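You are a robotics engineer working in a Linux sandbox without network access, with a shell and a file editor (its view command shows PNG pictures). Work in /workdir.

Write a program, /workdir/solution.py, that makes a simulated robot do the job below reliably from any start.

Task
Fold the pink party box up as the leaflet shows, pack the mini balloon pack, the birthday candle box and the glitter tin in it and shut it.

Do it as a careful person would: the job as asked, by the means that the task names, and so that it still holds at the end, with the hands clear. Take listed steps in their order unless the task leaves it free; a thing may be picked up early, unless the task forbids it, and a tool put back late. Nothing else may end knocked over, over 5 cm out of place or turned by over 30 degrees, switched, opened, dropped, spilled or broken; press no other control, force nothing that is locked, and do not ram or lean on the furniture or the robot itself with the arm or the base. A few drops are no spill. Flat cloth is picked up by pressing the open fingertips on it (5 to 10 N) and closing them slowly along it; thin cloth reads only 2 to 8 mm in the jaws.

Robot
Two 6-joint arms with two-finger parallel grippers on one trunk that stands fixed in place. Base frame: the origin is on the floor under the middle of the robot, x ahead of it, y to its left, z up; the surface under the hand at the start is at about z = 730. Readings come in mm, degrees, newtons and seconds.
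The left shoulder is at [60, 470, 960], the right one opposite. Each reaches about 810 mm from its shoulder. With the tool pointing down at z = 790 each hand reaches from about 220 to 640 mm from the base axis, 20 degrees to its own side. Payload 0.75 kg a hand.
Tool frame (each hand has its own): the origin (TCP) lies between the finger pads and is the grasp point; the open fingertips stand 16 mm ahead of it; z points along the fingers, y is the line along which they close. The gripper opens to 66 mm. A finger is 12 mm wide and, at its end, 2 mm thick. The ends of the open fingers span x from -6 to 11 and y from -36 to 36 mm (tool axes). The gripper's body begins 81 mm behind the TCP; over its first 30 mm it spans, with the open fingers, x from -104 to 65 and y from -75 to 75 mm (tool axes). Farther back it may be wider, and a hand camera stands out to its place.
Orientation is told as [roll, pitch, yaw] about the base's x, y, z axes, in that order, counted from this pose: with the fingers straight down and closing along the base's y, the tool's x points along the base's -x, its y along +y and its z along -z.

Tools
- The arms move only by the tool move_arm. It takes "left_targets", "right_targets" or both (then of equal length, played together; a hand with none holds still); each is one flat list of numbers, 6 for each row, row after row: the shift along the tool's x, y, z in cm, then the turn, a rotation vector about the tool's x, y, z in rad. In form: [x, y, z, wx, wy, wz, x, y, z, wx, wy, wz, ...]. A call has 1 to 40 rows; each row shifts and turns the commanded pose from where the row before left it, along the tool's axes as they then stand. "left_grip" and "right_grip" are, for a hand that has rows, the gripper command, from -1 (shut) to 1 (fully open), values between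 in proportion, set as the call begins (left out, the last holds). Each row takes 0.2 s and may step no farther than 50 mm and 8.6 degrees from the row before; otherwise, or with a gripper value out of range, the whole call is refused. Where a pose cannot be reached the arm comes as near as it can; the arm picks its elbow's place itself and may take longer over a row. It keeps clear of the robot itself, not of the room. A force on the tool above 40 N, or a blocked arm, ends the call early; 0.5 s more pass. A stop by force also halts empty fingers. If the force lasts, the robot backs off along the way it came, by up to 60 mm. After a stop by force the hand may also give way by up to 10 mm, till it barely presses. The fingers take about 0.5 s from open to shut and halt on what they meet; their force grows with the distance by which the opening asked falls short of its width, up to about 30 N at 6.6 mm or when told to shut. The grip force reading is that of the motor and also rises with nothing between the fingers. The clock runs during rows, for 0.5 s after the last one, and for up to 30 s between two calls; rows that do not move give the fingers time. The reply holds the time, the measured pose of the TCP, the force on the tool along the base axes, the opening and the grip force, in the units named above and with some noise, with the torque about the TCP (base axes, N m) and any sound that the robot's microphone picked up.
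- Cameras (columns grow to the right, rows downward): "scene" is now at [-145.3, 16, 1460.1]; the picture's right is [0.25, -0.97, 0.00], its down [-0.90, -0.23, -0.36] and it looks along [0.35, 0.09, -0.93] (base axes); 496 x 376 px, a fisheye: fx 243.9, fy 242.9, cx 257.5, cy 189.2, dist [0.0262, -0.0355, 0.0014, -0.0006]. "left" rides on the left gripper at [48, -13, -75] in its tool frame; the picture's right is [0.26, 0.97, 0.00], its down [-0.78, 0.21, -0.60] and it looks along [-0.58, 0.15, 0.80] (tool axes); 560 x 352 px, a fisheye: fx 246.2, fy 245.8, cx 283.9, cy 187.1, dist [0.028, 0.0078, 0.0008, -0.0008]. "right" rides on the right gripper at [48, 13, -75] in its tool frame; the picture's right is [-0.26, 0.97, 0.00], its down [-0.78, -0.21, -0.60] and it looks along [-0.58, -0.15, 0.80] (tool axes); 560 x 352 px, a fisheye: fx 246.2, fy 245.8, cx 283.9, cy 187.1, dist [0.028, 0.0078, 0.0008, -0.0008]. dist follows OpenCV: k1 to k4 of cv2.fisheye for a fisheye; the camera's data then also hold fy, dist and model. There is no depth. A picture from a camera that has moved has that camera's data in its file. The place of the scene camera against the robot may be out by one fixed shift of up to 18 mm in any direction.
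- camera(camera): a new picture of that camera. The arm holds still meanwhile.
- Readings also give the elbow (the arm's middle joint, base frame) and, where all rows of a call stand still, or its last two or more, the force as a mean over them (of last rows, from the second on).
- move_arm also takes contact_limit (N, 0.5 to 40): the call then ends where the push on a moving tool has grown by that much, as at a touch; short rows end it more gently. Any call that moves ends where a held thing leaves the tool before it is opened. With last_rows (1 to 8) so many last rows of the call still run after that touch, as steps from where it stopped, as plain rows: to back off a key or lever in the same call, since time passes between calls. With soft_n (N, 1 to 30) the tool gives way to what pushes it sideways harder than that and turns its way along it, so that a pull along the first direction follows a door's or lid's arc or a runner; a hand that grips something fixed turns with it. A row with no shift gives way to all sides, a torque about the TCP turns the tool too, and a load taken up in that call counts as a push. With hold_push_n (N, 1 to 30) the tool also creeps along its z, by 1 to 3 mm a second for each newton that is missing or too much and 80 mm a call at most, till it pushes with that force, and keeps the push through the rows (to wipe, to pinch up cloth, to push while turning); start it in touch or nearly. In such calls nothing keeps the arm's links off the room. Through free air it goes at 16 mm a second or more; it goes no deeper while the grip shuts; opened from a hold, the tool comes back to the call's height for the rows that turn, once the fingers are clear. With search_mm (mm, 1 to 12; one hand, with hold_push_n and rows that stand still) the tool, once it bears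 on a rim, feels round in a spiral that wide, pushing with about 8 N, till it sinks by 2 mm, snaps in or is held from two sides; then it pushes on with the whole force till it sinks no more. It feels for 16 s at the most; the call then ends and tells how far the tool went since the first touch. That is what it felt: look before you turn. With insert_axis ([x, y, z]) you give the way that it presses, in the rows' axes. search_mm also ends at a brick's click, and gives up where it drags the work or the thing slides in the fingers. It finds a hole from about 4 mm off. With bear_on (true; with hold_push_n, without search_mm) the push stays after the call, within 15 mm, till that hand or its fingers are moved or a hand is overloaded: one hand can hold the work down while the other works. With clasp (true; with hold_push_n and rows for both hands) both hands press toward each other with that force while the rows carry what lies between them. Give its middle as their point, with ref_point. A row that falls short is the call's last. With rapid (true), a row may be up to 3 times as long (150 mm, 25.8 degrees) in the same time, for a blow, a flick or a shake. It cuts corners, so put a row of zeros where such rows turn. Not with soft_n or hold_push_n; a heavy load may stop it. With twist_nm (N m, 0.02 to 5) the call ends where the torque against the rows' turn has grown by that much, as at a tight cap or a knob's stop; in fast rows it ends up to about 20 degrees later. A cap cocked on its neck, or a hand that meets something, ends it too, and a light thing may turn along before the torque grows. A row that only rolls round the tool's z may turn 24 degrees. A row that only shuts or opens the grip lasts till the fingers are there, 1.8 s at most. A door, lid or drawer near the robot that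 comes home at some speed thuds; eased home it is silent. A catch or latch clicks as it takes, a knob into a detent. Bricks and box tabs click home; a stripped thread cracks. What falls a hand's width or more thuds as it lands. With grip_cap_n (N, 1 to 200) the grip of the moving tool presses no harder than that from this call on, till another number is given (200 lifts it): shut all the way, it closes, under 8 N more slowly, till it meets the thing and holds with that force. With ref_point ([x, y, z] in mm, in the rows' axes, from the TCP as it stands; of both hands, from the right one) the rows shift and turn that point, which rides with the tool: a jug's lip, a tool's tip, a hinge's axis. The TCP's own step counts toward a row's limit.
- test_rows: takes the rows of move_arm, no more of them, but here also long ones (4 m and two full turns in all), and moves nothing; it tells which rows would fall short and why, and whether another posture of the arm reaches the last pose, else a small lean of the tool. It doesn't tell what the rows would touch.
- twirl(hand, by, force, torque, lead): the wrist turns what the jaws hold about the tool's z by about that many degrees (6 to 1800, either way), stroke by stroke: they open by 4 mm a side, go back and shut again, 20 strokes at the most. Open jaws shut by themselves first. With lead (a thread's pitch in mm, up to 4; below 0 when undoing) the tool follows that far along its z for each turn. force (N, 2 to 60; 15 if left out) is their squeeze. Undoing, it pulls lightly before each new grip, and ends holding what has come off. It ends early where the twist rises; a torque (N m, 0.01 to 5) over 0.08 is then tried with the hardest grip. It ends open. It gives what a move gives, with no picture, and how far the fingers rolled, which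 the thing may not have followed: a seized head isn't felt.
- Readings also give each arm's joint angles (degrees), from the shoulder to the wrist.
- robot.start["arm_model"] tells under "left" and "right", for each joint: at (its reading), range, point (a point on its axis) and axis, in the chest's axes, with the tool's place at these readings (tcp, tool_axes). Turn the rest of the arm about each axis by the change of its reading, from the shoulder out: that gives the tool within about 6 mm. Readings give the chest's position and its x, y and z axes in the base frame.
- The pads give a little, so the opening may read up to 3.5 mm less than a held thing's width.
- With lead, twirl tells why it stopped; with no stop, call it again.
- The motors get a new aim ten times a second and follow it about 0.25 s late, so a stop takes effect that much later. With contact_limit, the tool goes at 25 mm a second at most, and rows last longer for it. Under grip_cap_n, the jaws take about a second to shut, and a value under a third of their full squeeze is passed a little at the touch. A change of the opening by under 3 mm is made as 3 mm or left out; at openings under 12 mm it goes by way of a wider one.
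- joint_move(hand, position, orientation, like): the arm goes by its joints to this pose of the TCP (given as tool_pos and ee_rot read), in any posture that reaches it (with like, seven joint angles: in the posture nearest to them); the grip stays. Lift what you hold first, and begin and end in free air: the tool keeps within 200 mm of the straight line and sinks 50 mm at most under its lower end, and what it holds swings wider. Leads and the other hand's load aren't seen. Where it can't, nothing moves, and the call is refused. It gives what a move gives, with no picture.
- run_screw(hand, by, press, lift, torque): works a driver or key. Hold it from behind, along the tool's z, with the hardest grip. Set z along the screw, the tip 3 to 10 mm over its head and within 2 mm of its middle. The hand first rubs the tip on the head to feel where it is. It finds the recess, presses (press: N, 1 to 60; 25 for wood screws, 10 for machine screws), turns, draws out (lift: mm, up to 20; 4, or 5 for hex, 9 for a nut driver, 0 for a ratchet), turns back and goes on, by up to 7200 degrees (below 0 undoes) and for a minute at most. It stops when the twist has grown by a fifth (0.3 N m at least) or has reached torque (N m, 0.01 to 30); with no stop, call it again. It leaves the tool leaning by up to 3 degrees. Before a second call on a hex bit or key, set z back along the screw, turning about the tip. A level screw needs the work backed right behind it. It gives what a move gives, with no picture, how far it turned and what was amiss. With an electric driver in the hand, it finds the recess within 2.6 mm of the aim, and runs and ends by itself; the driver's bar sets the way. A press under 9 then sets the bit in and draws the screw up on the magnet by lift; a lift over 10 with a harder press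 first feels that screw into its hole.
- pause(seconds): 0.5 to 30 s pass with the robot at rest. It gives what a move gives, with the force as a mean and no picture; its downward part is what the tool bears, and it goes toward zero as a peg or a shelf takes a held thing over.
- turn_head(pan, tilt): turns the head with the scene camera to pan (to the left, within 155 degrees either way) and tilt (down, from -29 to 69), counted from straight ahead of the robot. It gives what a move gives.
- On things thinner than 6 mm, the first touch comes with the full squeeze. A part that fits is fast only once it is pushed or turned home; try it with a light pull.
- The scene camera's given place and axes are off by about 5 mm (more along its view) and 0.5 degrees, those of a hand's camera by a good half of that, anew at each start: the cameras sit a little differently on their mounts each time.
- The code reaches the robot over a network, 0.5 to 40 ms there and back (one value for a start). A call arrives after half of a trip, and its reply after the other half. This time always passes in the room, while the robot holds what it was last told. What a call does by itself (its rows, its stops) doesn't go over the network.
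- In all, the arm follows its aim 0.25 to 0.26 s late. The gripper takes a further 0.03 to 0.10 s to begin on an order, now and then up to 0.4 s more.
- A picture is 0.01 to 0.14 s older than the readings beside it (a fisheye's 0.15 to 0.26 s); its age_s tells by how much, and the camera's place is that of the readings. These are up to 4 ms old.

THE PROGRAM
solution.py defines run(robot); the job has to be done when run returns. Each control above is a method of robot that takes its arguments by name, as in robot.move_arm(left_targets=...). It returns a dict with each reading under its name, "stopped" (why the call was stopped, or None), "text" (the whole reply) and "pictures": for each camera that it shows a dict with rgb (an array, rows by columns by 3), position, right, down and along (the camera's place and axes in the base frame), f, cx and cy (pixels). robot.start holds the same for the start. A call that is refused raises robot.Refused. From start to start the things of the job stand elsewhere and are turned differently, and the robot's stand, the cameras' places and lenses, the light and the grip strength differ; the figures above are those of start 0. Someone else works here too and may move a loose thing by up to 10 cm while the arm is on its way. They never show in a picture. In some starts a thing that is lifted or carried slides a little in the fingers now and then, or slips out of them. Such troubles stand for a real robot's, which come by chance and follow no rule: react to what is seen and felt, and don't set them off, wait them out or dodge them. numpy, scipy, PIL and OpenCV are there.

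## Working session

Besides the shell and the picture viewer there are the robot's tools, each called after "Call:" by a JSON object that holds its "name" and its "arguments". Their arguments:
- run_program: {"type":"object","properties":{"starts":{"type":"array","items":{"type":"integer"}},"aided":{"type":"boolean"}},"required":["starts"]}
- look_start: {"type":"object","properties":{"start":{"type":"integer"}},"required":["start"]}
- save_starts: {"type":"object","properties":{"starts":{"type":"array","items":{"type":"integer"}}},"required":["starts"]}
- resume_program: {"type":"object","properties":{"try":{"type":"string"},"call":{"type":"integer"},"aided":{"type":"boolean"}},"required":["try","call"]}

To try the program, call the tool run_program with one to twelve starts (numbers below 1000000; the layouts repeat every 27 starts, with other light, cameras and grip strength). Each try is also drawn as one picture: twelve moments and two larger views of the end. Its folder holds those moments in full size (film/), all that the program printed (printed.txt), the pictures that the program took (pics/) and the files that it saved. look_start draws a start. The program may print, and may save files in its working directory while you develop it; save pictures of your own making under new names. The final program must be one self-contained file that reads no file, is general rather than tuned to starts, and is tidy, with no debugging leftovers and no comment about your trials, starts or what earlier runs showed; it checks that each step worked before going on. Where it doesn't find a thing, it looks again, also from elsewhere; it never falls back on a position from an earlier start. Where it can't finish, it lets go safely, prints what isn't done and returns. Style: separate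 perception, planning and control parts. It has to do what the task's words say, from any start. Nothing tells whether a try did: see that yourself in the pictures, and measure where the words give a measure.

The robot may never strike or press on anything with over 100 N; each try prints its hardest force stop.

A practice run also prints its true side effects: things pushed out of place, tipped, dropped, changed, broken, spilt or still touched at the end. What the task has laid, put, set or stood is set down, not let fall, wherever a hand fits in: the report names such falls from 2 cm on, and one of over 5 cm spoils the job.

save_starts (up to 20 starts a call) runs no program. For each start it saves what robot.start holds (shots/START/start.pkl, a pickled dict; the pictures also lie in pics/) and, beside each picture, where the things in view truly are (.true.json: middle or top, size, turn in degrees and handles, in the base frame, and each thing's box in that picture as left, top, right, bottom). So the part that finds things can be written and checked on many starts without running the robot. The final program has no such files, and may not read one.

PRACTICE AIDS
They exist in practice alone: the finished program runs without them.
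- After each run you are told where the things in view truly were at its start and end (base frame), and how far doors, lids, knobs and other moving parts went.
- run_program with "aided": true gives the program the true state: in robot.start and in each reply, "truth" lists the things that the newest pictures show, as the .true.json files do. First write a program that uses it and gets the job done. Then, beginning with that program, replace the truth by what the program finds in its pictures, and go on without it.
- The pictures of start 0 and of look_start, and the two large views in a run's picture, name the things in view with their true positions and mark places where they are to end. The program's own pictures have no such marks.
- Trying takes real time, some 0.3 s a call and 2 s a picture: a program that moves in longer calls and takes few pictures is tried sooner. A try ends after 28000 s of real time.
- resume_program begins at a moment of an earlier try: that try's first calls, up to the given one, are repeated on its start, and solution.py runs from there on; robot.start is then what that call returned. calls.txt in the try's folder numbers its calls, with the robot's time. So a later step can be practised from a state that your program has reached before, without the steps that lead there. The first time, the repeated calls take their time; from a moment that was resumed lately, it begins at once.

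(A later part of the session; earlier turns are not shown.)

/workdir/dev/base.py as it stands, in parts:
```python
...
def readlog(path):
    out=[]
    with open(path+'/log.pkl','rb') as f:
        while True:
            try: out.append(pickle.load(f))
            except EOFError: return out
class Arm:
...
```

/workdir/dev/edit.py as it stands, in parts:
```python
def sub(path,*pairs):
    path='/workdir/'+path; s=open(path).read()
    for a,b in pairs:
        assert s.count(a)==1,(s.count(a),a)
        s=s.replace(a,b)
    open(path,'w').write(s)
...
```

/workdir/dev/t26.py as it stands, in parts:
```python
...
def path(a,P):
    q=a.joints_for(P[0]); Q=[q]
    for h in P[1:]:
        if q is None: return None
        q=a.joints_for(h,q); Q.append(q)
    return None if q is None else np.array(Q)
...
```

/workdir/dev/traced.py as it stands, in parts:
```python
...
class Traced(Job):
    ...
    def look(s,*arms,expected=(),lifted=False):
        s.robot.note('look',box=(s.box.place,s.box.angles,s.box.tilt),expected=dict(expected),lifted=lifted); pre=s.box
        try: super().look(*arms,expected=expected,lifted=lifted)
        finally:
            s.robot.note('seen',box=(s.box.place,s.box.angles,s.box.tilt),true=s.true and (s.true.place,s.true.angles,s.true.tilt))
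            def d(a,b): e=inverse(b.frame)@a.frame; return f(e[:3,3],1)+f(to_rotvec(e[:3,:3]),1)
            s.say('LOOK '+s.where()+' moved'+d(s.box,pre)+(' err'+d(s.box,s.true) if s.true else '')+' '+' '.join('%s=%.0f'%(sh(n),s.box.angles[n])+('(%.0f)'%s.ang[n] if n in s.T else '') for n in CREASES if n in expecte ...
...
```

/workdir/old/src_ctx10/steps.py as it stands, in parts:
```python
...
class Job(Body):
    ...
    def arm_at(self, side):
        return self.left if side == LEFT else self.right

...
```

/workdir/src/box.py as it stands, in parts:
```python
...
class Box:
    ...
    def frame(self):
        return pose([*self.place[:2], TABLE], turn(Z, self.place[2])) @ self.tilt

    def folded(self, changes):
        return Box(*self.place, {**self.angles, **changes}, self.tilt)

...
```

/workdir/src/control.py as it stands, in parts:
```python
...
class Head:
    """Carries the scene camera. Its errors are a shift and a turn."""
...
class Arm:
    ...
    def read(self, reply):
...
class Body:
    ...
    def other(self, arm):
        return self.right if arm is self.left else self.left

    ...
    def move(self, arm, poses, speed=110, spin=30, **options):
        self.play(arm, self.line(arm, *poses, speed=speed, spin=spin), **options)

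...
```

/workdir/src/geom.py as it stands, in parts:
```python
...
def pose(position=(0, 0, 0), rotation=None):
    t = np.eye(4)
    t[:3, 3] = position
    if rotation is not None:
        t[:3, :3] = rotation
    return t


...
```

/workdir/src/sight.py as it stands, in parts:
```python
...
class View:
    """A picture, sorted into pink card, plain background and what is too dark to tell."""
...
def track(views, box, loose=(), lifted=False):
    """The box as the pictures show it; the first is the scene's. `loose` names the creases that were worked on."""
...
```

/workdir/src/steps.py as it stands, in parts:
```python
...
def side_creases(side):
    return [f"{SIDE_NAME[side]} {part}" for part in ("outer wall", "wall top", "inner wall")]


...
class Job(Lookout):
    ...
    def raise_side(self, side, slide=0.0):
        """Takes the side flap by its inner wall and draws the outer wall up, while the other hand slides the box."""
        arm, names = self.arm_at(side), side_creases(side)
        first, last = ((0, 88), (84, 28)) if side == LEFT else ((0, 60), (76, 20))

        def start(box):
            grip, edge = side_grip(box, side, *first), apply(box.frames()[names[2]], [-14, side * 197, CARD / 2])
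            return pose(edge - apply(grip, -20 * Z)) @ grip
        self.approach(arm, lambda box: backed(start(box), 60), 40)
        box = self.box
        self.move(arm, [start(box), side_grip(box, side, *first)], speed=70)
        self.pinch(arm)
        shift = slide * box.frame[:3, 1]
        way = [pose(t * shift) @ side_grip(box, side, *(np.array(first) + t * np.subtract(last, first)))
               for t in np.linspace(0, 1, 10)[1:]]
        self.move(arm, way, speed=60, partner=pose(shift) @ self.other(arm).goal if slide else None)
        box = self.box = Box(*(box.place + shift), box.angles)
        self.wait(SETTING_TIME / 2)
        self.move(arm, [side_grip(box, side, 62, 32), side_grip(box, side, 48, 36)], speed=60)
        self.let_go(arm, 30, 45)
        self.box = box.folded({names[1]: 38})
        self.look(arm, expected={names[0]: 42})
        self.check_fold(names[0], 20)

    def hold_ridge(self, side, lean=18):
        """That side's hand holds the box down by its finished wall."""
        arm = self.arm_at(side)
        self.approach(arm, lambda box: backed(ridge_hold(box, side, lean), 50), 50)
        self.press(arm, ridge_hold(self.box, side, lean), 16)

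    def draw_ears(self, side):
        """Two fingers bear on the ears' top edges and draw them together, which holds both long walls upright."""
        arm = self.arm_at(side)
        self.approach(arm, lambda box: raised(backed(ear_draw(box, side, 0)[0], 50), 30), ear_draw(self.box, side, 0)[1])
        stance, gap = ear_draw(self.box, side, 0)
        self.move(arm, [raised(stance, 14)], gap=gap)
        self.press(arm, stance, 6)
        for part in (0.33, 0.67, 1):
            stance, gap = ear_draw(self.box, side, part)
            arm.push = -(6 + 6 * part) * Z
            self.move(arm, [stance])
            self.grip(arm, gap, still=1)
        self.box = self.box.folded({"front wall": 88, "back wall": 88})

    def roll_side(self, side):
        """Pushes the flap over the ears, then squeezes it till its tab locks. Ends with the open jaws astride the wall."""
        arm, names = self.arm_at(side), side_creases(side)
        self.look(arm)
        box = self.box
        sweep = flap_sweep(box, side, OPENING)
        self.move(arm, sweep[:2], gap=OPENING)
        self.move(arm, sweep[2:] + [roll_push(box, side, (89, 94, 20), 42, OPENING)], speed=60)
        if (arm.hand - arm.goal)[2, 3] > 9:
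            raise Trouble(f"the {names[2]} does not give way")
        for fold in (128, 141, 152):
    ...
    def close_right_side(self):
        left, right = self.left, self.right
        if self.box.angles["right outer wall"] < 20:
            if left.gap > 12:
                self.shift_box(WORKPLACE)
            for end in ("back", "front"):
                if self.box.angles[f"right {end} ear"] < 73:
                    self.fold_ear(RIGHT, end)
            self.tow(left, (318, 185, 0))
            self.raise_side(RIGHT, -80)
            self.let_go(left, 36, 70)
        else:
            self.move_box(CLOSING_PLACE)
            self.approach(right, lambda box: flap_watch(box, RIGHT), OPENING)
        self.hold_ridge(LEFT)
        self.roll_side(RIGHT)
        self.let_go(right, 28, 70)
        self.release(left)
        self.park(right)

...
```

```bash
cd /workdir; for d in runs/089_*; do echo $d; grep "draw_ears:34[78]" $d/trace.txt | cut -c1-160 | sed 's/draw_ears:34.<close_left_side//' | tail -6; grep "LOOK approach:40<draw_ears" $d/trace.txt | cut -c30-200;  done
```

```text
runs/089_start104
245 403s  r [5 -64 52] e[-1 1 1] g46.6 F[-6 -7 11] rfe=85 rbe=88
246 405s  r [5 -64 50] e[-1 1 -1] g35.9 F[-3 -4 10] bw=80
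247 405s  r [5 -61 49] e[1 1 2] g35.4 F[-6 -11 14] rfe=90 rbe=92
248 406s  r [5 -61 47] e[1 1 -1] g26.4 F[-3 -6 12] fw=84 bw=84
249 407s  r [5 -60 47] e[4 -0 3] g25.5 F[-7 -12 16] 
250 408s  r [5 -61 44] e[4 -1 -0] g17.8 F[-6 -10 15] fw=88 bw=89 box[343 155 1 -0]
w_ears moved[-1.6 -3.6 -0.0][-0.0 -0.0 -0.0] err[4.0 1.9 0.2][-0.0 -0.1 0.2] lfe=88(83) rfe=85(80)
runs/089_start82
249 403s  r [1 -69 52] e[-2 2 2] g46.0 F[-5 -8 11] rfe=88 rbe=92
250 404s  r [1 -69 50] e[-2 2 -0] g35.2 F[-3 -4 9] 
251 405s  r [1 -66 50] e[-0 0 3] g35.0 F[-4 -7 14] rfe=91
252 406s  r [-0 -67 47] e[-1 -0 -0] g26.2 F[-5 -9 12] fw=84 bw=83 rlwg=-6
253 407s  r [-0 -62 47] e[1 1 3] g26.0 F[-4 -6 15] rfe=97 rbe=99
254 408s  r [-0 -62 44] e[1 1 1] g19.4 F[-3 -5 14] fw=88 rlwg=-9
w_ears moved[-2.7 -4.7 0.0][0.0 -0.0 -0.3] err[2.4 -3.5 0.1][0.0 -0.5 -0.7] rfe=85(80)
runs/089_start83
249 402s  r [8 -65 52] e[-1 2 2] g44.7 F[-6 -8 12] rfe=88 rbe=90
250 404s  r [7 -65 50] e[-1 2 -1] g35.1 F[-3 -5 10] bw=80
251 404s  r [8 -63 50] e[2 1 3] g34.6 F[-6 -11 15] rfe=92
252 405s  r [8 -64 47] e[1 1 0] g25.7 F[-5 -8 13] fw=84 bw=84
253 406s  r [8 -62 47] e[4 0 3] g25.5 F[-6 -10 16] 
254 407s  r [8 -63 45] e[4 0 1] g19.0 F[-3 -7 15] fw=88 bw=88
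w_ears moved[-1.8 -2.4 0.0][0.0 -0.0 0.1] err[7.4 -0.1 -0.0][-0.1 -0.1 0.1] lfe=89(83) rfe=86(81)
runs/089_start90
231 396s  r [-4 -63 52] e[-2 2 1] g45.6 F[-6 -9 10] bw=78 rfe=85 rbe=91
232 398s  r [-5 -63 49] e[-2 1 -1] g35.1 F[-5 -7 10] fw=81 bw=81
233 398s  r [-4 -61 49] e[0 -0 2] g34.7 F[-6 -9 13] rfe=88 rbe=94
234 399s  r [-4 -61 47] e[0 -0 -1] g25.7 F[-3 -6 12] fw=84 bw=84
235 400s  r [-4 -59 46] e[3 -0 3] g25.4 F[-6 -10 18] rfe=92
236 401s  r [-3 -59 44] e[3 -1 -0] g18.3 F[-5 -9 15] fw=88 bw=87
w_ears moved[-1.2 -2.2 0.0][0.0 -0.0 -0.1] err[-3.7 2.4 -0.0][-0.1 -0.2 0.4] 
runs/089_start92
245 411s  r [0 -65 52] e[-1 1 1] g44.5 F[-6 -10 12] rfe=86 rbe=89
246 412s  r [0 -65 49] e[-1 0 -1] g34.9 F[-5 -8 11] fw=81 bw=80
247 413s  r [0 -61 49] e[1 0 2] g34.5 F[-7 -11 14] rfe=91 rbe=93
248 414s  r [0 -62 47] e[1 -0 -1] g25.5 F[-4 -7 12] fw=85 bw=83
249 415s  r [0 -60 46] e[3 -0 3] g25.2 F[-6 -11 15] 
250 416s  r [1 -60 44] e[4 -0 0] g18.5 F[-4 -8 15] fw=88 bw=87
w_ears moved[-1.5 -2.2 -0.0][-0.0 0.0 -0.2] err[-0.0 1.4 0.0][-0.1 -0.4 0.3] rfe=85(81) rbe=85(80)
runs/089_start94
309 491s  r [-5 -65 50] e[4 -0 3] g34.3 F[-6 -8 11] rfe=82 rbe=83
310 492s  r [-5 -65 48] e[3 -0 0] g26.2 F[-5 -6 10] bw=84
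311 493s  r [-5 -62 48] e[6 -3 2] g25.8 F[-4 -6 14] rfe=86 rbe=86
312 494s  r [-5 -63 46] e[6 -3 -0] g21.1 F[-5 -7 12] fw=87 bw=87
313 494s  r [-5 -59 46] e[8 -4 2] g20.9 F[-2 -7 13] rfe=91 rbe=92
314 495s  r [-5 -58 46] e[8 -3 2] g21.0 F[-3 -6 14] 
w_ears moved[-1.8 -4.1 0.0][0.0 -0.0 -0.6] err[-5.7 3.7 0.0][-0.0 -0.4 -0.1] rfe=85(80)
w_ears moved[-0.2 1.1 0.0][0.0 -0.0 -0.0] err[-5.7 4.1 0.2][0.0 -0.1 0.2] rfe=85(78)
runs/089_start97
249 407s  r [4 -64 53] e[-2 3 2] g46.9 F[-7 -8 11] bw=76 rfe=88 rbe=93
250 408s  r [4 -64 50] e[-2 2 -1] g35.3 F[-4 -6 10] bw=80
251 409s  r [4 -62 50] e[0 1 2] g34.6 F[-6 -9 14] fw=81
252 410s  r [4 -62 47] e[1 1 -0] g25.5 F[-5 -7 12] fw=84 bw=84
253 411s  r [5 -61 47] e[3 0 3] g25.2 F[-6 -10 16] rfe=92
254 412s  r [5 -61 45] e[4 -0 1] g18.9 F[-3 -4 15] fw=88 bw=87
w_ears moved[-1.8 -3.1 0.0][0.0 -0.0 -0.1] err[5.0 1.1 0.2][0.0 -0.1 0.3] lfe=86(82) rfe=85(81)
runs/089_start98
259 422s  r [-1 -62 53] e[-1 2 2] g46.2 F[-5 -8 11] rfe=90 rbe=91
260 423s  r [-0 -62 50] e[-1 2 -0] g34.6 F[-2 -5 9] bw=79
261 424s  r [-0 -59 50] e[1 1 2] g34.2 F[-4 -7 15] rfe=94 rbe=95
262 425s  r [-1 -59 47] e[1 1 0] g25.6 F[-4 -7 12] fw=84 bw=82 rlwg=-5
263 426s  r [-1 -55 47] e[2 1 3] g25.4 F[-3 -7 17] rfe=99 rbe=99
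264 427s  r [-2 -55 44] e[2 1 1] g18.7 F[-4 -8 14] fw=88 bw=85 rlwg=-9
w_ears moved[-1.8 -3.5 -0.0][0.0 0.0 -0.2] err[-0.9 3.2 0.0][-0.0 -0.3 0.0] rfe=86(81)
```

```bash
cd /workdir; cat dev/base.py | head -80; cat src/box.py; cat src/sight.py
```

```text
import numpy as np, pickle
from scipy.spatial.transform import Rotation as Ro
R0=np.diag([-1.,1,-1])
def rot(rpy): return Ro.from_euler('xyz',rpy,degrees=True).as_matrix()@R0
def rpy(R): return Ro.from_matrix(R@R0).as_euler('xyz',degrees=True)
def Rx(a): return Ro.from_euler('x',a,degrees=True).as_matrix()
def Ry(a): return Ro.from_euler('y',a,degrees=True).as_matrix()
def Rz(a): return Ro.from_euler('z',a,degrees=True).as_matrix()
class Logged:
    """Wraps the robot, keeps every call and reply in log.pkl"""
    def __init__(s,robot):
        s._r=robot; s.start=robot.start; s.Refused=robot.Refused; s.f=open('log.pkl','wb'); s.tag=''; s.n=0
        s._put('start',{},robot.start)
    def _put(s,name,k,o):
        o=dict(o); s.last=o
        pickle.dump((s.n,s.tag,name,k,o),s.f); s.f.flush(); s.n+=1
    def note(s,name,**k):
        pickle.dump((s.n-1,s.tag,'note:'+name,k,{}),s.f); s.f.flush()
    def __getattr__(s,name):
        def call(**k):
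            o=getattr(s._r,name)(**k); s._put(name,k,o); return o
        return call
def readlog(path):
    out=[]
    with open(path+'/log.pkl','rb') as f:
        while True:
            try: out.append(pickle.load(f))
            except EOFError: return out
class Arm:
    def __init__(s,robot,side):
        s.r=robot;s.side=side
        s.p=np.array(robot.start[side+'_tool_pos'],float); s.R=rot(robot.start[side+'_ee_rot'])
    def go(s,p,R=None,step=30,still=0,**k):
        p=np.array(p,float); R=s.R if R is None else R
        rv=Ro.from_matrix(s.R.T@R).as_rotvec()
        n=int(max(1,np.ceil(np.linalg.norm(p-s.p)/step),np.ceil(np.linalg.norm(rv)/0.14)))
        rows=[];Rc=s.R.copy()
        for i in range(n):
            rows+=list(Rc.T@(p-s.p)/n/10)+list(rv/n)
            Rc=Rc@Ro.from_rotvec(rv/n).as_matrix()
        rows+=[0]*6*still
        if 'grip' in k: k[s.side+'_grip']=k.pop('grip')
        o=s.r.move_arm(**{s.side+'_targets':[float(x) for x in rows]},**k)
        s.p=p;s.R=R
        s.r.note('cmd',side=s.side,p=p,R=R)
        return o
from geom import *

# ---------------------------------------------------------------------------
# The box. Its frame lies on the table under the middle of the floor, with x
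# towards the lid. Outlines and creases are those of the flat blank.
# ---------------------------------------------------------------------------

TABLE = 730.0
CARD = 3.0
LEFT, RIGHT = 1, -1
SIDE_NAME = {LEFT: "left", RIGHT: "right"}


class Panel:
    """A piece of card. `crease` is a point of its crease, `out` points from there across the panel."""

    def __init__(self, parent, crease, out, outline):
        self.parent = parent
        self.crease = np.array([*crease, CARD / 2])
        self.out = np.array([*out, 0.0])
        self.axis = np.cross(self.out, Z)
        self.outline = np.array(outline, float)
        self.length = ((self.outline - self.crease[:2]) @ self.out[:2]).max()
        low, high = self.outline.min(0), self.outline.max(0)
        xs, ys = (np.linspace(a, b, int((b - a) / 6) + 2) for a, b in zip(low, high))
        grid = np.array([(x, y, CARD / 2) for x in xs for y in ys])
        self.grid = grid[self.covers(grid, -1.5)]

    def covers(self, points, margin=0.0):
        """Which points of the flat blank's plane lie on this panel."""
        contour = self.outline.astype(np.float32)
        return np.array([cv2.pointPolygonTest(contour, (float(x), float(y)), True) > margin for x, y in points[:, :2]])


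def both_halves(half):
    return half + [(x, -y) for x, y in reversed(half) if y]


def cut_panels():
    panels = {
        "floor": Panel(None, (0, 0), (1, 0), both_halves([(-51.5, 83.3), (51.5, 83.3)])),
        "front wall": Panel("floor", (-51.5, 0), (-1, 0), both_halves(
            [(-98, 0), (-101, 7), (-107.3, 10), (-107.3, 80), (-51.5, 80)])),
        "back wall": Panel("floor", (51.5, 0), (1, 0), both_halves([(51.5, 80), (106.4, 80)])),
        "lid": Panel("back wall", (106.4, 0), (1, 0), both_halves([(106.4, 72), (206.2, 72)])),
        "tuck flap": Panel("lid", (206.2, 0), (1, 0), both_halves(
            [(206.2, 67.7), (235, 67.7), (243, 66), (249.4, 61.8), (253.7, 55.3), (255.2, 47.7)])),
    }
    ear = [(54.5, 80), (54.5, 127.7), (89.5, 127.7), (104.5, 100), (104.5, 80)]
    for m, side in SIDE_NAME.items():
        for name, parent, y, outline in (
                ("front ear", "front wall", 80, [(-x, y) for x, y in ear]),
                ("back ear", "back wall", 80, ear),
                ("outer wall", "floor", 83.3, [(-53, 83.3), (-53, 138.3), (53, 138.3), (53, 83.3)]),
                ("wall top", side + " outer wall", 138.3, [(-49.3, 138.3), (-49.3, 145), (49.3, 145), (49.3, 138.3)]),
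                ("inner wall", side + " wall top", 145, [(-49.3, 145), (-46.3, 197), (46.3, 197), (49.3, 145)]),
                ("lid wing", "lid", 72, [(107.5, 72), (112.5, 85), (122.7, 98.5), (135, 108.2), (152, 118.3), (184, 118.3), (199, 72)])):
            panels[f"{side} {name}"] = Panel(parent, (0, m * y), (0, m), [(x, m * y) for x, y in outline])
        panels[side + " wall top"].length += panels[side + " inner wall"].length
    return panels


PANELS = cut_panels()


class Box:
    """Where the box stands and how far each crease is folded."""

    def __init__(self, x, y, yaw, angles=None, tilt=np.eye(4)):
        self.place = np.array([x, y, yaw], float)
        self.tilt = tilt
        self.angles = {name: 0.0 for name in PANELS if name != "floor"}
        self.angles.update(angles or {})

    @property
    def frame(self):
        return pose([*self.place[:2], TABLE], turn(Z, self.place[2])) @ self.tilt

    def folded(self, changes):
        return Box(*self.place, {**self.angles, **changes}, self.tilt)

    def frames(self):
        """For each panel, the pose that takes points of the flat blank to the room."""
        frames = {"floor": self.frame}
        for name, angle in self.angles.items():
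            panel = PANELS[name]
            frames[name] = frames[panel.parent] @ hinge(panel.crease, panel.axis, angle)
        return frames


# The goods in the order of packing: length, width and height.
GOODS = {"balloon pack": (72.0, 56.0, 16.0), "candle box": (68.0, 40.0, 16.0), "glitter tin": (44.0, 44.0, 17.0)}
from box import *

# ---------------------------------------------------------------------------
# Perception: pictures
# ---------------------------------------------------------------------------


class View:
    """A picture, sorted into pink card, plain background and what is too dark to tell."""

    def __init__(self, picture, carrier, state):
        self.carrier, self.state = carrier, state
        self.focal = np.array([picture["f"], picture["fy"]])
        self.centre = np.array([picture["cx"], picture["cy"]])
        self.bend = np.r_[picture["dist"][::-1], 1.0]
        self.rgb = cv2.GaussianBlur(picture["rgb"].astype(np.float32), (0, 0), 0.7)
        red, green, blue = self.rgb.transpose(2, 0, 1)
        total = red + green + blue + 30
        self.magenta = (red + blue) / 2 - green
        self.card = (self.magenta > 0.036 * total) & (self.magenta > 9) & (np.abs(red - blue - 0.1 * total) < 0.14 * total)
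        self.ground = (self.magenta < 0.018 * total) & ((total > 330) | (red - blue > 0.09 * total)) & (total > 150)

    def camera(self, errors=None):
        return self.carrier.camera_at(self.state, errors)

    def pixels(self, points):
        """Where points that are given in the camera's axes show."""
        radius = np.hypot(points[..., 0], points[..., 1]) + 1e-9
        angle = np.arctan2(radius, points[..., 2])
        bent = angle * np.polyval(self.bend, np.minimum(angle, 1.35) ** 2)
        return self.centre + self.focal * points[..., :2] * (bent / radius)[..., None]

    def project(self, points):
        return self.pixels(apply(inverse(self.camera()), points))

    def slopes(self, points, camera):
        """The pixels of points in the room, and how they move with each millimetre along x, y and z."""
        near = self.pixels(apply(inverse(camera), points + np.vstack([np.zeros(3), 0.1 * np.eye(3)])[:, None]))
        return near[0], 10 * (near[1:] - near[0]).transpose(1, 2, 0)

    def from_above(self, centre, reach, step, height):
        """Pixel maps of a level square round a centre: rows run along x, columns along y."""
        ticks = np.arange(-reach, reach + step / 2, step)
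        grid = np.stack(np.broadcast_arrays(centre[0] + ticks[:, None], centre[1] + ticks, height), -1)
        return self.project(grid).astype(np.float32)


def sample(image, pixels, smooth=False):
    return cv2.remap(image.astype(np.float32), pixels.astype(np.float32), None,
                     cv2.INTER_LINEAR if smooth else cv2.INTER_NEAREST)


def crossings(pixels, normals, reach, level, inside, outside):
    """How far along each normal the picture passes from inside to outside; NaN where it does not."""
    steps = np.arange(-reach - 4, reach + 4.1, 0.5)
    rays = pixels[:, None] + normals[:, None] * steps[:, None]
    level, inside, outside = sample(level, rays, True), sample(inside, rays), sample(outside, rays)
    fall = level[:, 6:-10] - level[:, 10:-6]
    valid = inside[:, :-16] * inside[:, 4:-12] * outside[:, 12:-4] * outside[:, 16:]
    rows, best = np.arange(len(pixels)), (fall * valid * np.exp(-(steps[8:-8] / reach) ** 2)).argmax(1)
    around = np.clip(best[:, None] + np.arange(-3, 4), 0, fall.shape[1] - 1)
    weights = np.maximum(fall[rows[:, None], around] - 0.4 * fall[rows, best][:, None], 1e-6)
    found = (weights * steps[8:-8][around]).sum(1) / weights.sum(1)
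    return np.where((valid[rows, best] > 0) & (fall[rows, best] > 0) & (np.abs(found) < reach - 0.5), found, np.nan)


# ---------------------------------------------------------------------------
# Perception: the box's model fitted to its outline in the pictures
# ---------------------------------------------------------------------------

NAMES = list(PANELS)
CREASES = NAMES[1:]


def rim(outline, spacing):
    """Points along a closed outline, and the outward normals there."""
    points, normals = [], []
    sense = np.sign(cv2.contourArea(outline.astype(np.float32), True))
    for a, b in zip(outline, np.roll(outline, -1, 0)):
        count = int(np.linalg.norm(b - a) / spacing + 1)
        points += [a + (b - a) * (i + 0.5) / count for i in range(count)]
        normals += [sense * unit([b[1] - a[1], a[0] - b[0]])] * count
    return np.pad(points, ((0, 0), (0, 1))), np.pad(normals, ((0, 0), (0, 1)))


def carried_by(name):
    return [name] + (carried_by(PANELS[name].parent) if PANELS[name].parent else [])


RIMS = [rim(PANELS[name].outline, 4.0) for name in NAMES]
RIM_PANEL = np.concatenate([[i] * len(points) for i, (points, _) in enumerate(RIMS)])
RIM_POINTS, RIM_NORMALS = (np.vstack(part) for part in zip(*RIMS))
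CARRIES = np.array([[crease in carried_by(name) for crease in CREASES] for name in NAMES])


def rim_in_room(box, eye):
    """Rim points on those faces of the panels that are turned to the eye, their normals, and the faces' slant."""
    frames = np.array(list(box.frames().values()))[RIM_PANEL]
    points = np.einsum("nij,nj->ni", frames[:, :3, :3], RIM_POINTS) + frames[:, :3, 3]
    facing = (unit(eye - points) * frames[:, :3, 2]).sum(1)
    points += frames[:, :3, 2] * CARD * (facing > 0)[:, None]
    return points, np.einsum("nij,nj->ni", frames[:, :3, :3], RIM_NORMALS), frames[:, :3, 2], np.abs(facing)


def silhouette(view, pixels):
    mask = np.zeros(view.card.shape, np.uint8)
    for outline in np.split(np.round(16 * pixels).astype(np.int32), np.flatnonzero(np.diff(RIM_PANEL)) + 1):
        cv2.fillPoly(mask, [outline], 1, shift=4)
    return mask


def shadow(view, box):
    """The pixels that the box would cover."""
    camera = view.camera()
    return silhouette(view, view.pixels(apply(inverse(camera), rim_in_room(box, camera[:3, 3])[0])))


def outline_misfit(view, box, reach):
    """For points of the box's outline: their panel, their place, the slope of the misfit there and the misfit (px)."""
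    camera = view.camera()
    points, outward, upward, facing = rim_in_room(box, camera[:3, 3])
    pixels, slopes = view.slopes(points, camera)
    along = unit(np.einsum("nij,nj->ni", slopes, np.cross(upward, outward)))
    normals = along[:, ::-1] * [1, -1]
    normals *= np.sign(np.einsum("ni,nij,nj->n", normals, slopes, outward))[:, None]
    covered = sample(silhouette(view, pixels), pixels[:, None] + normals[:, None] * np.array([-4, -2, 2, 3.5, 5])[:, None])
    keep = np.flatnonzero(covered[:, :2].all(1) & ~covered[:, 2:].any(1) & (facing > 0.08))
    found = crossings(pixels[keep], normals[keep], reach, view.magenta, view.card, view.ground) if len(keep) else keep
    keep, found = keep[np.isfinite(found)], found[np.isfinite(found)]
    return RIM_PANEL[keep], points[keep], np.einsum("ni,nij->nj", normals[keep], slopes[keep]), found


def box_slopes(box, panels, points, slopes):
    """How the misfit changes with x, y, yaw, height, roll, pitch and each crease."""
    frames = box.frames()
    floor = frames["floor"]
    axes = np.array([Z, floor[:3, 0], floor[:3, 1]] + [frames[name][:3, :3] @ PANELS[name].axis for name in CREASES])
    pivots = np.array([[*box.place[:2], TABLE], floor[:3, 3], floor[:3, 3]]
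                      + [apply(frames[name], PANELS[name].crease) for name in CREASES])
    turns = np.radians(np.cross(points, slopes) @ axes.T - slopes @ np.cross(axes, pivots).T)
    return np.column_stack([slopes[:, :2], turns[:, 0], slopes @ floor[:3, 2], turns[:, 1:3], turns[:, 3:] * CARRIES[panels]])


def camera_slopes(view, points, slopes):
    """How the misfit changes with the errors of what carries the camera."""
    errors, back = view.carrier.errors, inverse(view.camera())
    moves = np.array([view.camera(errors + 0.01 * step) @ back for step in np.eye(len(errors))])
    spins = moves[:, [2, 0, 1], [1, 2, 0]]
    return -100 * (np.cross(points, slopes) @ spins.T + slopes @ moves[:, :3, 3].T)


def changed(box, step):
    angles = {name: box.angles[name] + change for name, change in zip(CREASES, step[6:])}
    return Box(*(box.place + step[:3]), angles, box.tilt @ pose(step[3] * Z, from_rotvec([*step[4:6], 0])))


def fit_outline(views, box, doubt, reaches, carriers=()):
    """Fits the box, and the errors of the carriers, to the pictures. Returns the box and how doubtful each value stays."""
    first = np.cumsum([len(doubt)] + [len(carrier.errors) for carrier in carriers])
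    prior = np.concatenate([doubt] + [carrier.doubt for carrier in carriers]) ** -2.0
    offset = np.concatenate([np.zeros(len(doubt))] + [carrier.errors for carrier in carriers])
    for reach in reaches:
        rows, misfits, noises = [], [], []
        for view in views:
            near = max(3.0, reach * view.carrier.closeness)
            panels, points, slopes, misfit = outline_misfit(view, box, near)
            block = np.zeros((len(misfit), len(prior)))
            block[:, :len(doubt)] = box_slopes(box, panels, points, slopes)
            if view.carrier in carriers:
                i = carriers.index(view.carrier)
                block[:, first[i]:first[i + 1]] = camera_slopes(view, points, slopes)
            rows.append(block)
            misfits.append(misfit)
            noises.append(np.hypot(0.1 * near, 0.5 * np.linalg.norm(slopes, axis=1)))
        noise = np.concatenate(noises)
        rows, misfit, step = np.vstack(rows) / noise[:, None], np.concatenate(misfits) / noise, np.zeros(len(prior))
        for bound in (6, 4, 3, 2, 2, 2):
            weighted = rows.T * (0.15 / (1 + ((misfit - rows @ step) / bound) ** 2) ** 2)
            information = weighted @ rows + np.diag(prior)
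            step = np.linalg.solve(information, weighted @ misfit - prior * offset)
        offset += step
        box = changed(box, step[:len(doubt)])
        for carrier, a, b in zip(carriers, first, first[1:]):
            carrier.errors = offset[a:b].copy()
    return box, np.sqrt(np.diag(np.linalg.inv(information)))


def doubt_of(box, place, lift=0.0, loose=()):
    """How far the box may be from where it is thought to be, in the order of `changed`."""
    def give(name):
        lying = not lift and all(abs(box.angles[crease]) < 4 for crease in carried_by(name)[:-1])
        return 12 if name in loose else 0.05 if lying else 1.5
    return np.array([place, place, place / 2, lift, lift / 2, lift / 2] + [give(name) for name in CREASES]) + 0.01


def search_table(view, box, reach, yaws):
    """Where within reach the box matches the pink in a picture best."""
    step, size = 4.0, 320
    evidence = view.card.astype(np.float32) - view.ground
    around = sample(evidence, view.from_above(box.place, size + reach, step, TABLE), True)
    inner, best = view.from_above(box.place, size, step, TABLE), (-np.inf, None)
    for yaw in yaws:
        shape = sample(shadow(view, Box(*(box.place + yaw * Z), box.angles, box.tilt)), inner, True)
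        _, score, _, (column, row) = cv2.minMaxLoc(cv2.matchTemplate(around, shape, cv2.TM_CCORR))
        if score > best[0]:
            best = score, box.place + [row * step - reach, column * step - reach, yaw]
    return Box(*best[1], box.angles, box.tilt)


def match(views, box):
    """How much pink, less how much background, the box would cover in the pictures."""
    masks = [shadow(view, box) > 0 for view in views]
    return sum((int(view.card[mask].sum()) - int(view.ground[mask].sum())) / view.carrier.closeness ** 2
               for view, mask in zip(views, masks))


def bare_share(view, box):
    """The share of the box's place in a picture at which the background shows."""
    mask = shadow(view, box) > 0
    return (view.ground[mask].sum() + 1) / (view.ground[mask].sum() + view.card[mask].sum() + 1)


def shows(views, box):
    """Whether the box is to be seen at that place in one of the pictures."""
    return any(view.card[shadow(view, box) > 0].sum() > 400 and bare_share(view, box) < 0.3 for view in views)


def blur(view, box):
    """How far the outline in a picture lies from the box's, as a rule (px)."""
    misfit = outline_misfit(view, box, 4)[3]
    return np.median(np.abs(misfit)) if len(misfit) > 20 else np.inf


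def scan_crease(views, box, name):
    """The fold of one crease that matches best; where the pictures do not tell, the expected one stays."""
    expected = box.angles[name]
    angles = [expected + change for change in range(-120, 121, 8) if -4 < expected + change < 130]
    return box.folded({name: max(angles, key=lambda a: match(views, box.folded({name: a})) - 6 * abs(a - expected))})


def track(views, box, loose=(), lifted=False):
    """The box as the pictures show it; the first is the scene's. `loose` names the creases that were worked on."""
    def refined(box):
        for name in loose:
            box = scan_crease(views, box, name)
        box = fit_outline(views, box, doubt_of(box, 8, 8 * lifted), (30, 20, 12))[0]
        return fit_outline(views, box, doubt_of(box, 4, 4 * lifted, loose), (12, 8, 5, 3))[0]
    found = [refined(box)]
    if not lifted and bare_share(views[0], found[0]) > 0.06:
        moved = box
        for reach, yaws in ((160, range(-48, 49, 6)), (32, range(-6, 7, 3))):
            moved = search_table(views[0], moved, reach, yaws)
        found.append(refined(moved))
    return max(found, key=lambda box: match(views, box))


# ---------------------------------------------------------------------------
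# Perception: the goods
# ---------------------------------------------------------------------------

SHELF_SIDE = -330.0


def goods_mask(view, name):
    red, green, blue = view.rgb.transpose(2, 0, 1)
    total = red + green + blue + 40
    if name == "balloon pack":
        return (blue - red > 0.1 * total) & (blue - green > 0.04 * total)
    if name == "candle box":
        return (green - blue - 0.8 * np.abs(red - green) > 0.095 * total) & (red > green - 0.02 * total)
    return (green - red > 0.06 * total) & (green - blue > 0.07 * total)


def goods_rim(name):
    length, width, height = GOODS[name]
    if name == "glitter tin":
        outline = np.array([turn(Z, a) @ X * length / 2 for a in range(0, 360, 10)])
    else:
        corners = np.array([(1, 1, 0), (-1, 1, 0), (-1, -1, 0), (1, -1, 0)]) * [length / 2, width / 2, 0]
        outline = np.linspace(corners, np.roll(corners, 1, 0), 6)[1:].reshape(-1, 3)
    return np.vstack([outline, outline + height * Z])


def spot_goods(views, name, near, reach):
    """The place within reach where the thing's colour shows best, or None. `near` also tells its top's height."""
    step, radius = 3.0, GOODS[name][0] / 2
    seen = np.max([sample(goods_mask(view, name), view.from_above(near, reach + 60, step, near[2])) for view in views], 0)
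    ticks = np.arange(-60, 61, step)
    distance = np.hypot(ticks[:, None], ticks)
    disc = ((distance < radius) - 1.0 * (np.abs(distance - radius - 16) < 8)) / (distance < radius).sum()
    score = np.minimum(cv2.matchTemplate(seen, disc.astype(np.float32), cv2.TM_CCORR), 0.7)
    offsets = np.moveaxis(np.indices(score.shape), 0, -1) * step - reach
    score[near[1] + offsets[..., 1] < SHELF_SIDE] = 0
    best = np.unravel_index((score - np.linalg.norm(offsets, axis=-1) / 1500).argmax(), score.shape)
    return np.array([*(near[:2] + offsets[best]), near[2]]) if score[best] > 0.2 else None


def fit_goods(views, name, top, levels):
    """The frame under a thing that was spotted at `top` and lies on one of the levels, or None."""
    body, ways = goods_rim(name), np.array([(turn(Z, a) @ X)[:2] for a in range(0, 360, 10)]).T
    ring = top + np.array([turn(Z, a) @ X * (GOODS[name][0] / 2 + 26) for a in range(0, 360, 15)])
    extents = []
    for view in views:
        region = cv2.fillPoly(np.zeros(view.card.shape, np.uint8), [np.int32(view.project(ring))], 1)
        _, labels, stats, _ = cv2.connectedComponentsWithStats(region * goods_mask(view, name))
        areas = stats[1:, cv2.CC_STAT_AREA]
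        if areas.sum() > 0.06 * region.sum() > 0:
            pixels = np.argwhere(np.isin(labels, 1 + np.flatnonzero(areas > 0.02 * areas.max() + 2)))[:, ::-1]
            extents.append((view, (pixels @ ways).max(0)))
    if not extents:
        return None

    def misfit(x, level):
        points = apply(pose([*x[:2], level], turn(Z, x[2])), body)
        return np.concatenate([(view.project(points) @ ways).max(0) - extent - x[3] for view, extent in extents] + [4 * x[3:]])

    def fit_on(level):
        yaws = (0,) if name == "glitter tin" else (0, 45, 90, 135)
        fits = [least_squares(misfit, [*top[:2], yaw, 0], loss="cauchy", args=(level,), max_nfev=25) for yaw in yaws]
        x, y, yaw, rim_width = min(fits, key=lambda fit: fit.cost).x
        return abs(rim_width - 0.3) + 0.8 * levels.index(level), pose([x, y, level], turn(Z, yaw))
    return min(map(fit_on, levels), key=lambda fit: fit[0])[1]
```

```bash
cd /workdir; cat > dev/drawstat.py <<'E'
"""drawstat.py RUN...: believed and true wall/ear angles before draw_ears, and true ones after"""
import sys,glob,re; sys.path[:0]=['/workdir/dev','/workdir/src']
from base import readlog
for run in sys.argv[1:]:
  for d in sorted(glob.glob('/workdir/runs/%s*'%run)):
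    try: L=open(d+'/trace.txt').read().split('\n')
    except OSError: continue
    calls=[int(l.split()[0]) for l in L if 'LOOK approach' in l and 'draw_ears' in l]; after=[int(l.split()[0]) for l in L if 'LOOK roll_side' in l and 'left' in l]
    S={n:k for n,t,name,k,o in readlog(d) if name=='note:seen'}
    N=['front wall','back wall','right front ear','right back ear']
    for c,a in zip(calls,after):
        k=S[c]
        if not k['true']: continue
        print(d[-12:],'believed',[round(k['box'][1][n],1) for n in N],'true',[round(k['true'][1][n],1) for n in N],'after',[round(S[a]['true'][1][n],1) for n in N])
E
python3 dev/drawstat.py 087 088 089 | sed 's/np.float64//g'
```

```text
/087_start54 believed [(79.4), (71.4), (85.3), (84.3)] true [78.0, 73.8, 80.4, 82.0] after [88.3, 87.9, 87.0, 91.6]
/087_start57 believed [(78.8), (72.8), (85.2), (84.5)] true [78.0, 74.0, 80.9, 81.8] after [91.5, 88.8, 93.1, 93.6]
/087_start60 believed [(79.2), (72.2), (85.4), (85.6)] true [78.2, 73.6, 80.5, 82.0] after [88.0, 87.3, 91.1, 92.0]
/087_start61 believed [(78.3), (73.1), (83.7), (83.7)] true [77.9, 74.2, 81.6, 82.0] after [89.8, 88.8, 94.2, 93.9]
/087_start62 believed [(79.0), (71.9), (84.7), (84.8)] true [77.9, 73.3, 80.7, 81.6] after [88.7, 88.6, 90.9, 91.1]
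/087_start64 believed [(78.9), (71.9), (84.4), (85.4)] true [77.8, 73.5, 80.0, 81.7] after [87.6, 87.2, 89.9, 91.2]
/087_start69 believed [(79.4), (72.8), (85.0), (85.1)] true [78.5, 74.3, 80.1, 81.1] after [89.0, 88.3, 91.9, 92.6]
/087_start72 believed [(79.0), (72.3), (85.9), (86.3)] true [78.5, 73.7, 80.6, 82.7] after [86.8, 86.7, 88.5, 91.5]
088_start101 believed [(79.3), (73.5), (84.3), (84.9)] true [78.8, 74.8, 78.5, 81.0] after [89.3, 88.0, 92.4, 93.2]
088_start102 believed [(78.8), (73.4), (85.9), (85.7)] true [78.3, 74.2, 80.3, 82.2] after [92.1, 85.8, 95.6, 97.1]
088_start104 believed [(78.8), (72.5), (85.2), (84.6)] true [78.1, 73.5, 79.0, 81.1] after [90.9, 88.9, 90.2, 92.7]
088_start107 believed [(78.5), (72.2), (84.6), (85.5)] true [77.6, 73.4, 81.2, 82.4] after [91.2, 92.4, 91.6, 94.4]
/088_start82 believed [(79.2), (73.3), (85.0), (86.0)] true [78.4, 74.7, 79.2, 82.3] after [88.6, 88.5, 89.1, 91.9]
/088_start93 believed [(78.8), (72.1), (84.9), (85.3)] true [78.2, 73.8, 78.1, 80.9] after [89.1, 90.0, 89.2, 91.1]
/088_start94 believed [(77.6), (73.7), (84.7), (84.3)] true [77.9, 73.8, 79.6, 82.6] after [92.8, 89.7, 91.5, 94.4]
/088_start94 believed [(82.4), (77.7), (84.6), (78.3)] true [81.9, 77.8, 70.6, 79.2] after [92.5, 89.7, 90.3, 93.8]
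/088_start97 believed [(79.0), (71.9), (85.7), (84.3)] true [78.1, 73.5, 81.4, 82.0] after [91.6, 85.1, 98.9, 97.0]
/088_start97 believed [(88.8), (81.1), (85.8), (81.5)] true [88.5, 82.0, 78.5, 75.0] after [91.4, 89.4, 93.6, 88.3]
/088_start97 believed [(91.1), (88.8), (85.9), (80.3)] true [91.0, 89.4, 81.5, 77.7] after [91.4, 91.4, 96.4, 92.8]
/088_start97 believed [(90.0), (88.3), (85.9), (81.8)] true [89.2, 88.9, 79.7, 81.4] after [89.4, 91.4, 81.5, 94.7]
089_start104 believed [(78.7), (71.9), (85.2), (84.7)] true [77.9, 73.2, 80.3, 81.7] after [88.3, 89.4, 90.7, 92.1]
/089_start82 believed [(78.8), (73.1), (85.1), (85.6)] true [78.4, 74.6, 80.3, 83.3] after [87.5, 84.9, 96.1, 98.0]
/089_start83 believed [(79.3), (72.1), (85.5), (84.5)] true [78.5, 73.6, 81.2, 82.4] after [87.6, 87.8, 92.3, 92.5]
/089_start90 believed [(79.1), (72.6), (84.8), (85.3)] true [78.3, 73.5, 81.1, 82.1] after [88.2, 87.0, 91.1, 93.7]
/089_start92 believed [(79.2), (72.1), (85.3), (85.0)] true [78.0, 74.0, 80.7, 80.5] after [88.2, 87.0, 92.5, 92.6]
/089_start94 believed [(77.3), (73.0), (84.7), (84.6)] true [77.4, 73.2, 79.8, 82.9] after [92.8, 87.6, 92.5, 94.8]
/089_start94 believed [(90.8), (76.8), (84.7), (77.2)] true [81.7, 76.9, 78.2, 78.9] after [87.5, 86.8, 92.4, 92.6]
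/089_start97 believed [(79.0), (72.1), (85.5), (84.4)] true [78.3, 73.3, 81.2, 82.3] after [87.8, 87.3, 91.5, 93.9]
/089_start98 believed [(79.7), (72.5), (85.6), (85.4)] true [78.6, 74.1, 81.4, 83.2] after [88.0, 84.8, 98.2, 98.2]
```

```bash
cd /workdir; ls dev; cat > dev/walltest.py <<'E'
"""walltest.py RUN...: how well the long walls are measured at the look that starts the left roll"""
import sys,glob,re; sys.path[:0]=['/workdir/dev','/workdir/src']
from base import readlog
from steps import *
N=['front wall','back wall']
for run in sys.argv[1:]:
  for d in sorted(glob.glob('/workdir/runs/%s*'%run)):
    try: L=open(d+'/trace.txt').read().split('\n')
    except OSError: continue
    after=[int(l.split()[0]) for l in L if 'LOOK roll_side' in l and 'left' in l]
    log=readlog(d); start=log[0][4]; pics={n:o for n,t,name,k,o in log if name=='camera'}
    V={n:k for n,t,name,k,o in log if name=='note:view'}; S={n:k for n,t,name,k,o in log if name=='note:seen'}; P={n:k for n,t,name,k,o in log if name=='note:look'}
    for a in after:
        p=max(n for n in P if n<a); views=[]
        for n in sorted(V):
            if p<n<=a:
                k=V[n]; c=Head() if k['cam']=='scene' else Arm(start,k['cam']); c.errors=k['errors']
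                views.append(View(pics[n]['pictures'][k['cam']],c,k['state']))
        b=P[p]['box']; box=Box(*b[0],b[1],b[2]); t=track(views,box,N)
        if S[a]['true']: print(d[-12:],'was %.1f %.1f'%tuple(S[a]['box'][1][n] for n in N),'loose %.1f %.1f'%tuple(t.angles[n] for n in N),'true %.1f %.1f'%tuple(S[a]['true'][1][n] for n in N))
E
python3 dev/walltest.py 087 088 089
```

```text
__pycache__
base.py
build.py
cal1.py
cal2.py
cal3.py
cal9.pkl
cam.py
clear.py
drawstat.py
dry.py
dry2.py
e17.py
e20.py
e21.py
e22.py
edit.py
exp.py
fit0.py
flat.py
full.py
geo.py
goodtruth.py
job.py
kin.py
log.pkl
opt.py
over.py
p1.py
p10.py
p11.py
p2.py
p3.py
p4.py
p5.py
p6.py
p7.py
p8.py
p9.py
pics.py
prims.py
rect.py
replay.py
rig.py
rollstat.py
sheet.py
sheet2.py
sum.sh
swingcheck.py
t1.py
t10.py
t11.py
t12.py
t14.py
t15.py
t16.py
t17.py
t18.py
t19.py
t2.py
t20.py
t21.py
t22.py
t23.py
t24.py
t25.py
t26.py
t27.py
t28.py
t29.py
t3.py
t4.py
t5.py
t6.py
t7.py
t8.py
t9.py
tips.py
traced.py
v1.py
v2.py
v3.py
work.pkl
/087_start54 was 89.5 86.8 loose 89.5 86.9 true 88.3 87.9
/087_start57 was 92.2 87.8 loose 92.4 87.8 true 91.5 88.8
/087_start60 was 89.0 86.6 loose 89.0 86.6 true 88.0 87.3
/087_start61 was 90.6 87.8 loose 90.6 87.8 true 89.8 88.8
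/087_start62 was 89.8 87.5 loose 89.9 87.5 true 88.7 88.6
/087_start64 was 88.1 86.2 loose 88.2 86.2 true 87.6 87.2
/087_start69 was 89.4 87.5 loose 89.4 87.5 true 89.0 88.3
/087_start72 was 88.1 86.2 loose 88.1 86.2 true 86.8 86.7
088_start101 was 89.3 87.4 loose 89.3 87.4 true 89.3 88.0
088_start102 was 92.7 84.4 loose 92.8 82.8 true 92.1 85.8
088_start104 was 91.2 87.9 loose 91.3 87.9 true 90.9 88.9
088_start107 was 91.4 90.6 loose 91.5 90.7 true 91.2 92.4
/088_start82 was 89.2 87.7 loose 89.3 87.7 true 88.6 88.5
/088_start93 was 90.2 88.5 loose 90.2 88.6 true 89.1 90.0
/088_start94 was 93.2 88.7 loose 93.3 88.7 true 92.8 89.7
/088_start94 was 92.8 89.2 loose 92.9 89.2 true 92.5 89.7
/088_start97 was 92.4 83.6 loose 92.6 82.5 true 91.6 85.1
/088_start97 was 92.2 88.6 loose 92.5 88.7 true 91.4 89.4
/088_start97 was 92.1 90.4 loose 92.4 90.4 true 91.4 91.4
/088_start97 was 90.0 90.3 loose 90.1 90.3 true 89.4 91.4
089_start104 was 88.5 88.3 loose 88.5 88.4 true 88.3 89.4
/089_start82 was 88.2 83.6 loose 88.3 82.5 true 87.5 84.9
/089_start83 was 88.5 86.6 loose 88.5 86.7 true 87.6 87.8
/089_start90 was 88.7 86.1 loose 88.7 86.1 true 88.2 87.0
/089_start92 was 89.2 86.0 loose 89.3 85.9 true 88.2 87.0
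/089_start94 was 92.8 87.1 loose 93.0 87.1 true 92.8 87.6
/089_start94 was 87.7 86.6 loose 87.7 86.6 true 87.5 86.8
/089_start97 was 89.1 86.4 loose 89.1 86.3 true 87.8 87.3
/089_start98 was 88.8 83.5 loose 88.9 82.2 true 88.0 84.8
```

```bash
cd /workdir; cat dev/edit.py; cp -r src old/src_089; python3 - <<'E'
import sys; sys.path.insert(0,'dev')
from edit import *
sub('src/steps.py',
('''        self.box = self.box.folded({"front wall": 88, "back wall": 88})

''','''        self.box = self.box.folded({"front wall": 88, "back wall": 88})
        self.look(self.other(arm))
        slack = 0.85 * (self.box.angles["front wall"] - 88)
        if slack > 1.9:
            self.ease_front_wall(arm, max(slack, 3.2))

    def ease_front_wall(self, arm, slack):
        """The front finger lets its ear go back a little: leaning inwards, that wall would bar the inner wall's way."""
        self.move(arm, [pose(-slack / 2 * self.box.frame[:3, 0]) @ arm.goal], gap=arm.gap + slack, still=2)
        self.look(self.other(arm))

'''),
('''        arm, names = self.arm_at(side), side_creases(side)
        self.look(arm)
        box = self.box
        sweep =''','''        arm, names, box = self.arm_at(side), side_creases(side), self.box
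        sweep ='''),
('''        self.hold_ridge(LEFT)
        self.roll_side(RIGHT)''','''        self.hold_ridge(LEFT)
        self.look(right)
        self.roll_side(RIGHT)'''))
E
cat > solution.py <<'E'
import sys; sys.path.insert(0,'/workdir/dev')
from traced import *
def run(robot):
    j=Traced(robot,resume=('089_start94',257))
    j.draw_ears(RIGHT); j.roll_side(LEFT)
E
```

```text
def sub(path,*pairs):
    path='/workdir/'+path; s=open(path).read()
    for a,b in pairs:
        assert s.count(a)==1,(s.count(a),a)
        s=s.replace(a,b)
    open(path,'w').write(s)
def between(path,a,b,new):
    path='/workdir/'+path; s=open(path).read(); i=s.index(a); j=s.index(b,i) if b else len(s)
    open(path,'w').write(s[:i]+new+s[j:])
```

Call:
{"name": "resume_program", "arguments": {"try": "089_start94", "call": 257, "aided": true}}

```text
start 94: the program ran to its end; ended at 455 s after 32 calls; force stops 0; side effects: partybox right front ear is still touched; partybox right back ear is still touched; picture: runs/090_start94/film.png
truly, at the start (base frame, mm): pink party box middle [399.0, 285.0, 731.0], turned -83.0 degrees; mini balloon pack middle [311.0, -128.0, 747.0], turned 111.0 degrees; pink party box inside top [403.0, 285.0, 733.0], turned -83.0 degrees; birthday candle box middle [474.0, -79.0, 747.0], turned 104.0 degrees; glitter tin middle [392.0, -103.0, 747.0], turned 107.0 degrees; goods board middle [392.0, -103.0, 734.0], turned 107.0 degrees; pink party box back wall middle [478.0, 294.0, 731.0], turned to -0.0 degrees (shut 90.0, open 0.0); pink party box front wall middle [321.0, 276.0, 731.0], turned to 0.0 degrees (shut 90.0, open 0.0); pink party box right outer wall middle [412.0, 175.0, 731.0], turned to -0.0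 degrees (shut 90.0, open 0.0); pink party box right back ear middle [488.0, 192.0, 731.0], turned to 0.0 degrees (shut 90.0, open 0.0); pink party box right front ear middle [334.0, 174.0, 731.0], turned to -0.0 degrees (shut 90.0, open 0.0); pink party box left outer wall middle [386.0, 395.0, 731.0], turned to -0.0 degrees (shut 90.0, open 0.0); pink party box right wall top middle [416.0, 144.0, 731.0], turned to -0.0 degrees (shut 90.0, open 0.0); pink party box left back ear middle [464.0, 396.0, 731.0], turned to 0.0 degrees (shut 90.0, open 0.0); pink party box left front ear middle [310.0, 377.0, 731.0], turned to -0.0 degrees (shut 90.0, open 0.0); pink party box left wall top middle [383.0, 426.0, 731.0], turned to -0.0 degrees (shut 90.0, open 0.0)
truly, at the end (base frame, mm): pink party box middle [353.0, 149.0, 732.0], turned -89.0 degrees; mini balloon pack middle [311.0, -128.0, 747.0], turned 111.0 degrees; pink party box inside top [357.0, 149.0, 733.0], turned -89.0 degrees; birthday candle box middle [474.0, -79.0, 747.0], turned 104.0 degrees; glitter tin middle [392.0, -103.0, 747.0], turned 107.0 degrees; pink party box left front ear middle [322.0, 229.0, 757.0], turned to 89.4 degrees (shut 90.0, open 0.0); pink party box left inner wall middle [351.0, 225.0, 761.0], turned to 96.8 degrees (shut 90.0, open 0.0); pink party box left outer wall middle [351.0, 232.0, 759.0], turned to 89.5 degrees (shut 90.0, open 0.0); pink party box left wall top middle [351.0, 229.0, 787.0], turned to 82.4 degrees (shut 90.0, open 0.0); pink party box right front ear middle [325.0, 69.0, 757.0], turned to 90.4 degrees (shut 90.0, open 0.0); pink party box right back ear middle [384.0, 71.0, 758.0], turned to 93.8 degrees (shut 90.0, open 0.0); pink party box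 left back ear middle [381.0, 230.0, 758.0], turned to 89.4 degrees (shut 90.0, open 0.0); pink party box right outer wall middle [355.0, 38.0, 732.0], turned to 0.7 degrees (shut 90.0, open 0.0); pink party box right lid wing middle [408.0, 58.0, 837.0], turned to -0.3 degrees (shut 90.0, open 0.0); pink party box right wall top middle [355.0, 8.0, 735.0], turned to 43.9 degrees (shut 90.0, open 0.0); pink party box front wall middle [301.0, 148.0, 759.0], turned to 90.6 degrees (shut 90.0, open 0.0)
truly, parts that move: pink party box back wall turns from 90 (shut) to 0 (open) degrees: -0 at the start, -0.1 to 134.8 on the way, 88.8 at the end; pink party box front wall turns from 90 (shut) to 0 (open) degrees: 0 at the start, 0 to 137.2 on the way, 90.6 at the end; pink party box right outer wall turns from 90 (shut) to 0 (open) degrees: -0 at the start, -5.5 to 2.7 on the way, 0.7 at the end; pink party box right back ear turns from 90 (shut) to 0 (open) degrees: 0 at the start, -0.6 to 140.4 on the way, 93.8 at the end; pink party box right front ear turns from 90 (shut) to 0 (open) degrees: -0 at the start, -3.3 to 135.4 on the way, 90.4 at the end; pink party box left outer wall turns from 90 (shut) to 0 (open) degrees: -0 at the start, -0.2 to 90.5 on the way, 89.5 at the end; pink party box right wall top turns from 90 (shut) to 0 (open) degrees: -0 at the start, -3.1 to 91.5 on the way, 43.9 at the end; pink party box left back ear turns from 90 (shut) to 0 (open) degrees: 0 at the start, -0.8 to 140.8 on the way, 89.4 at the end
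```

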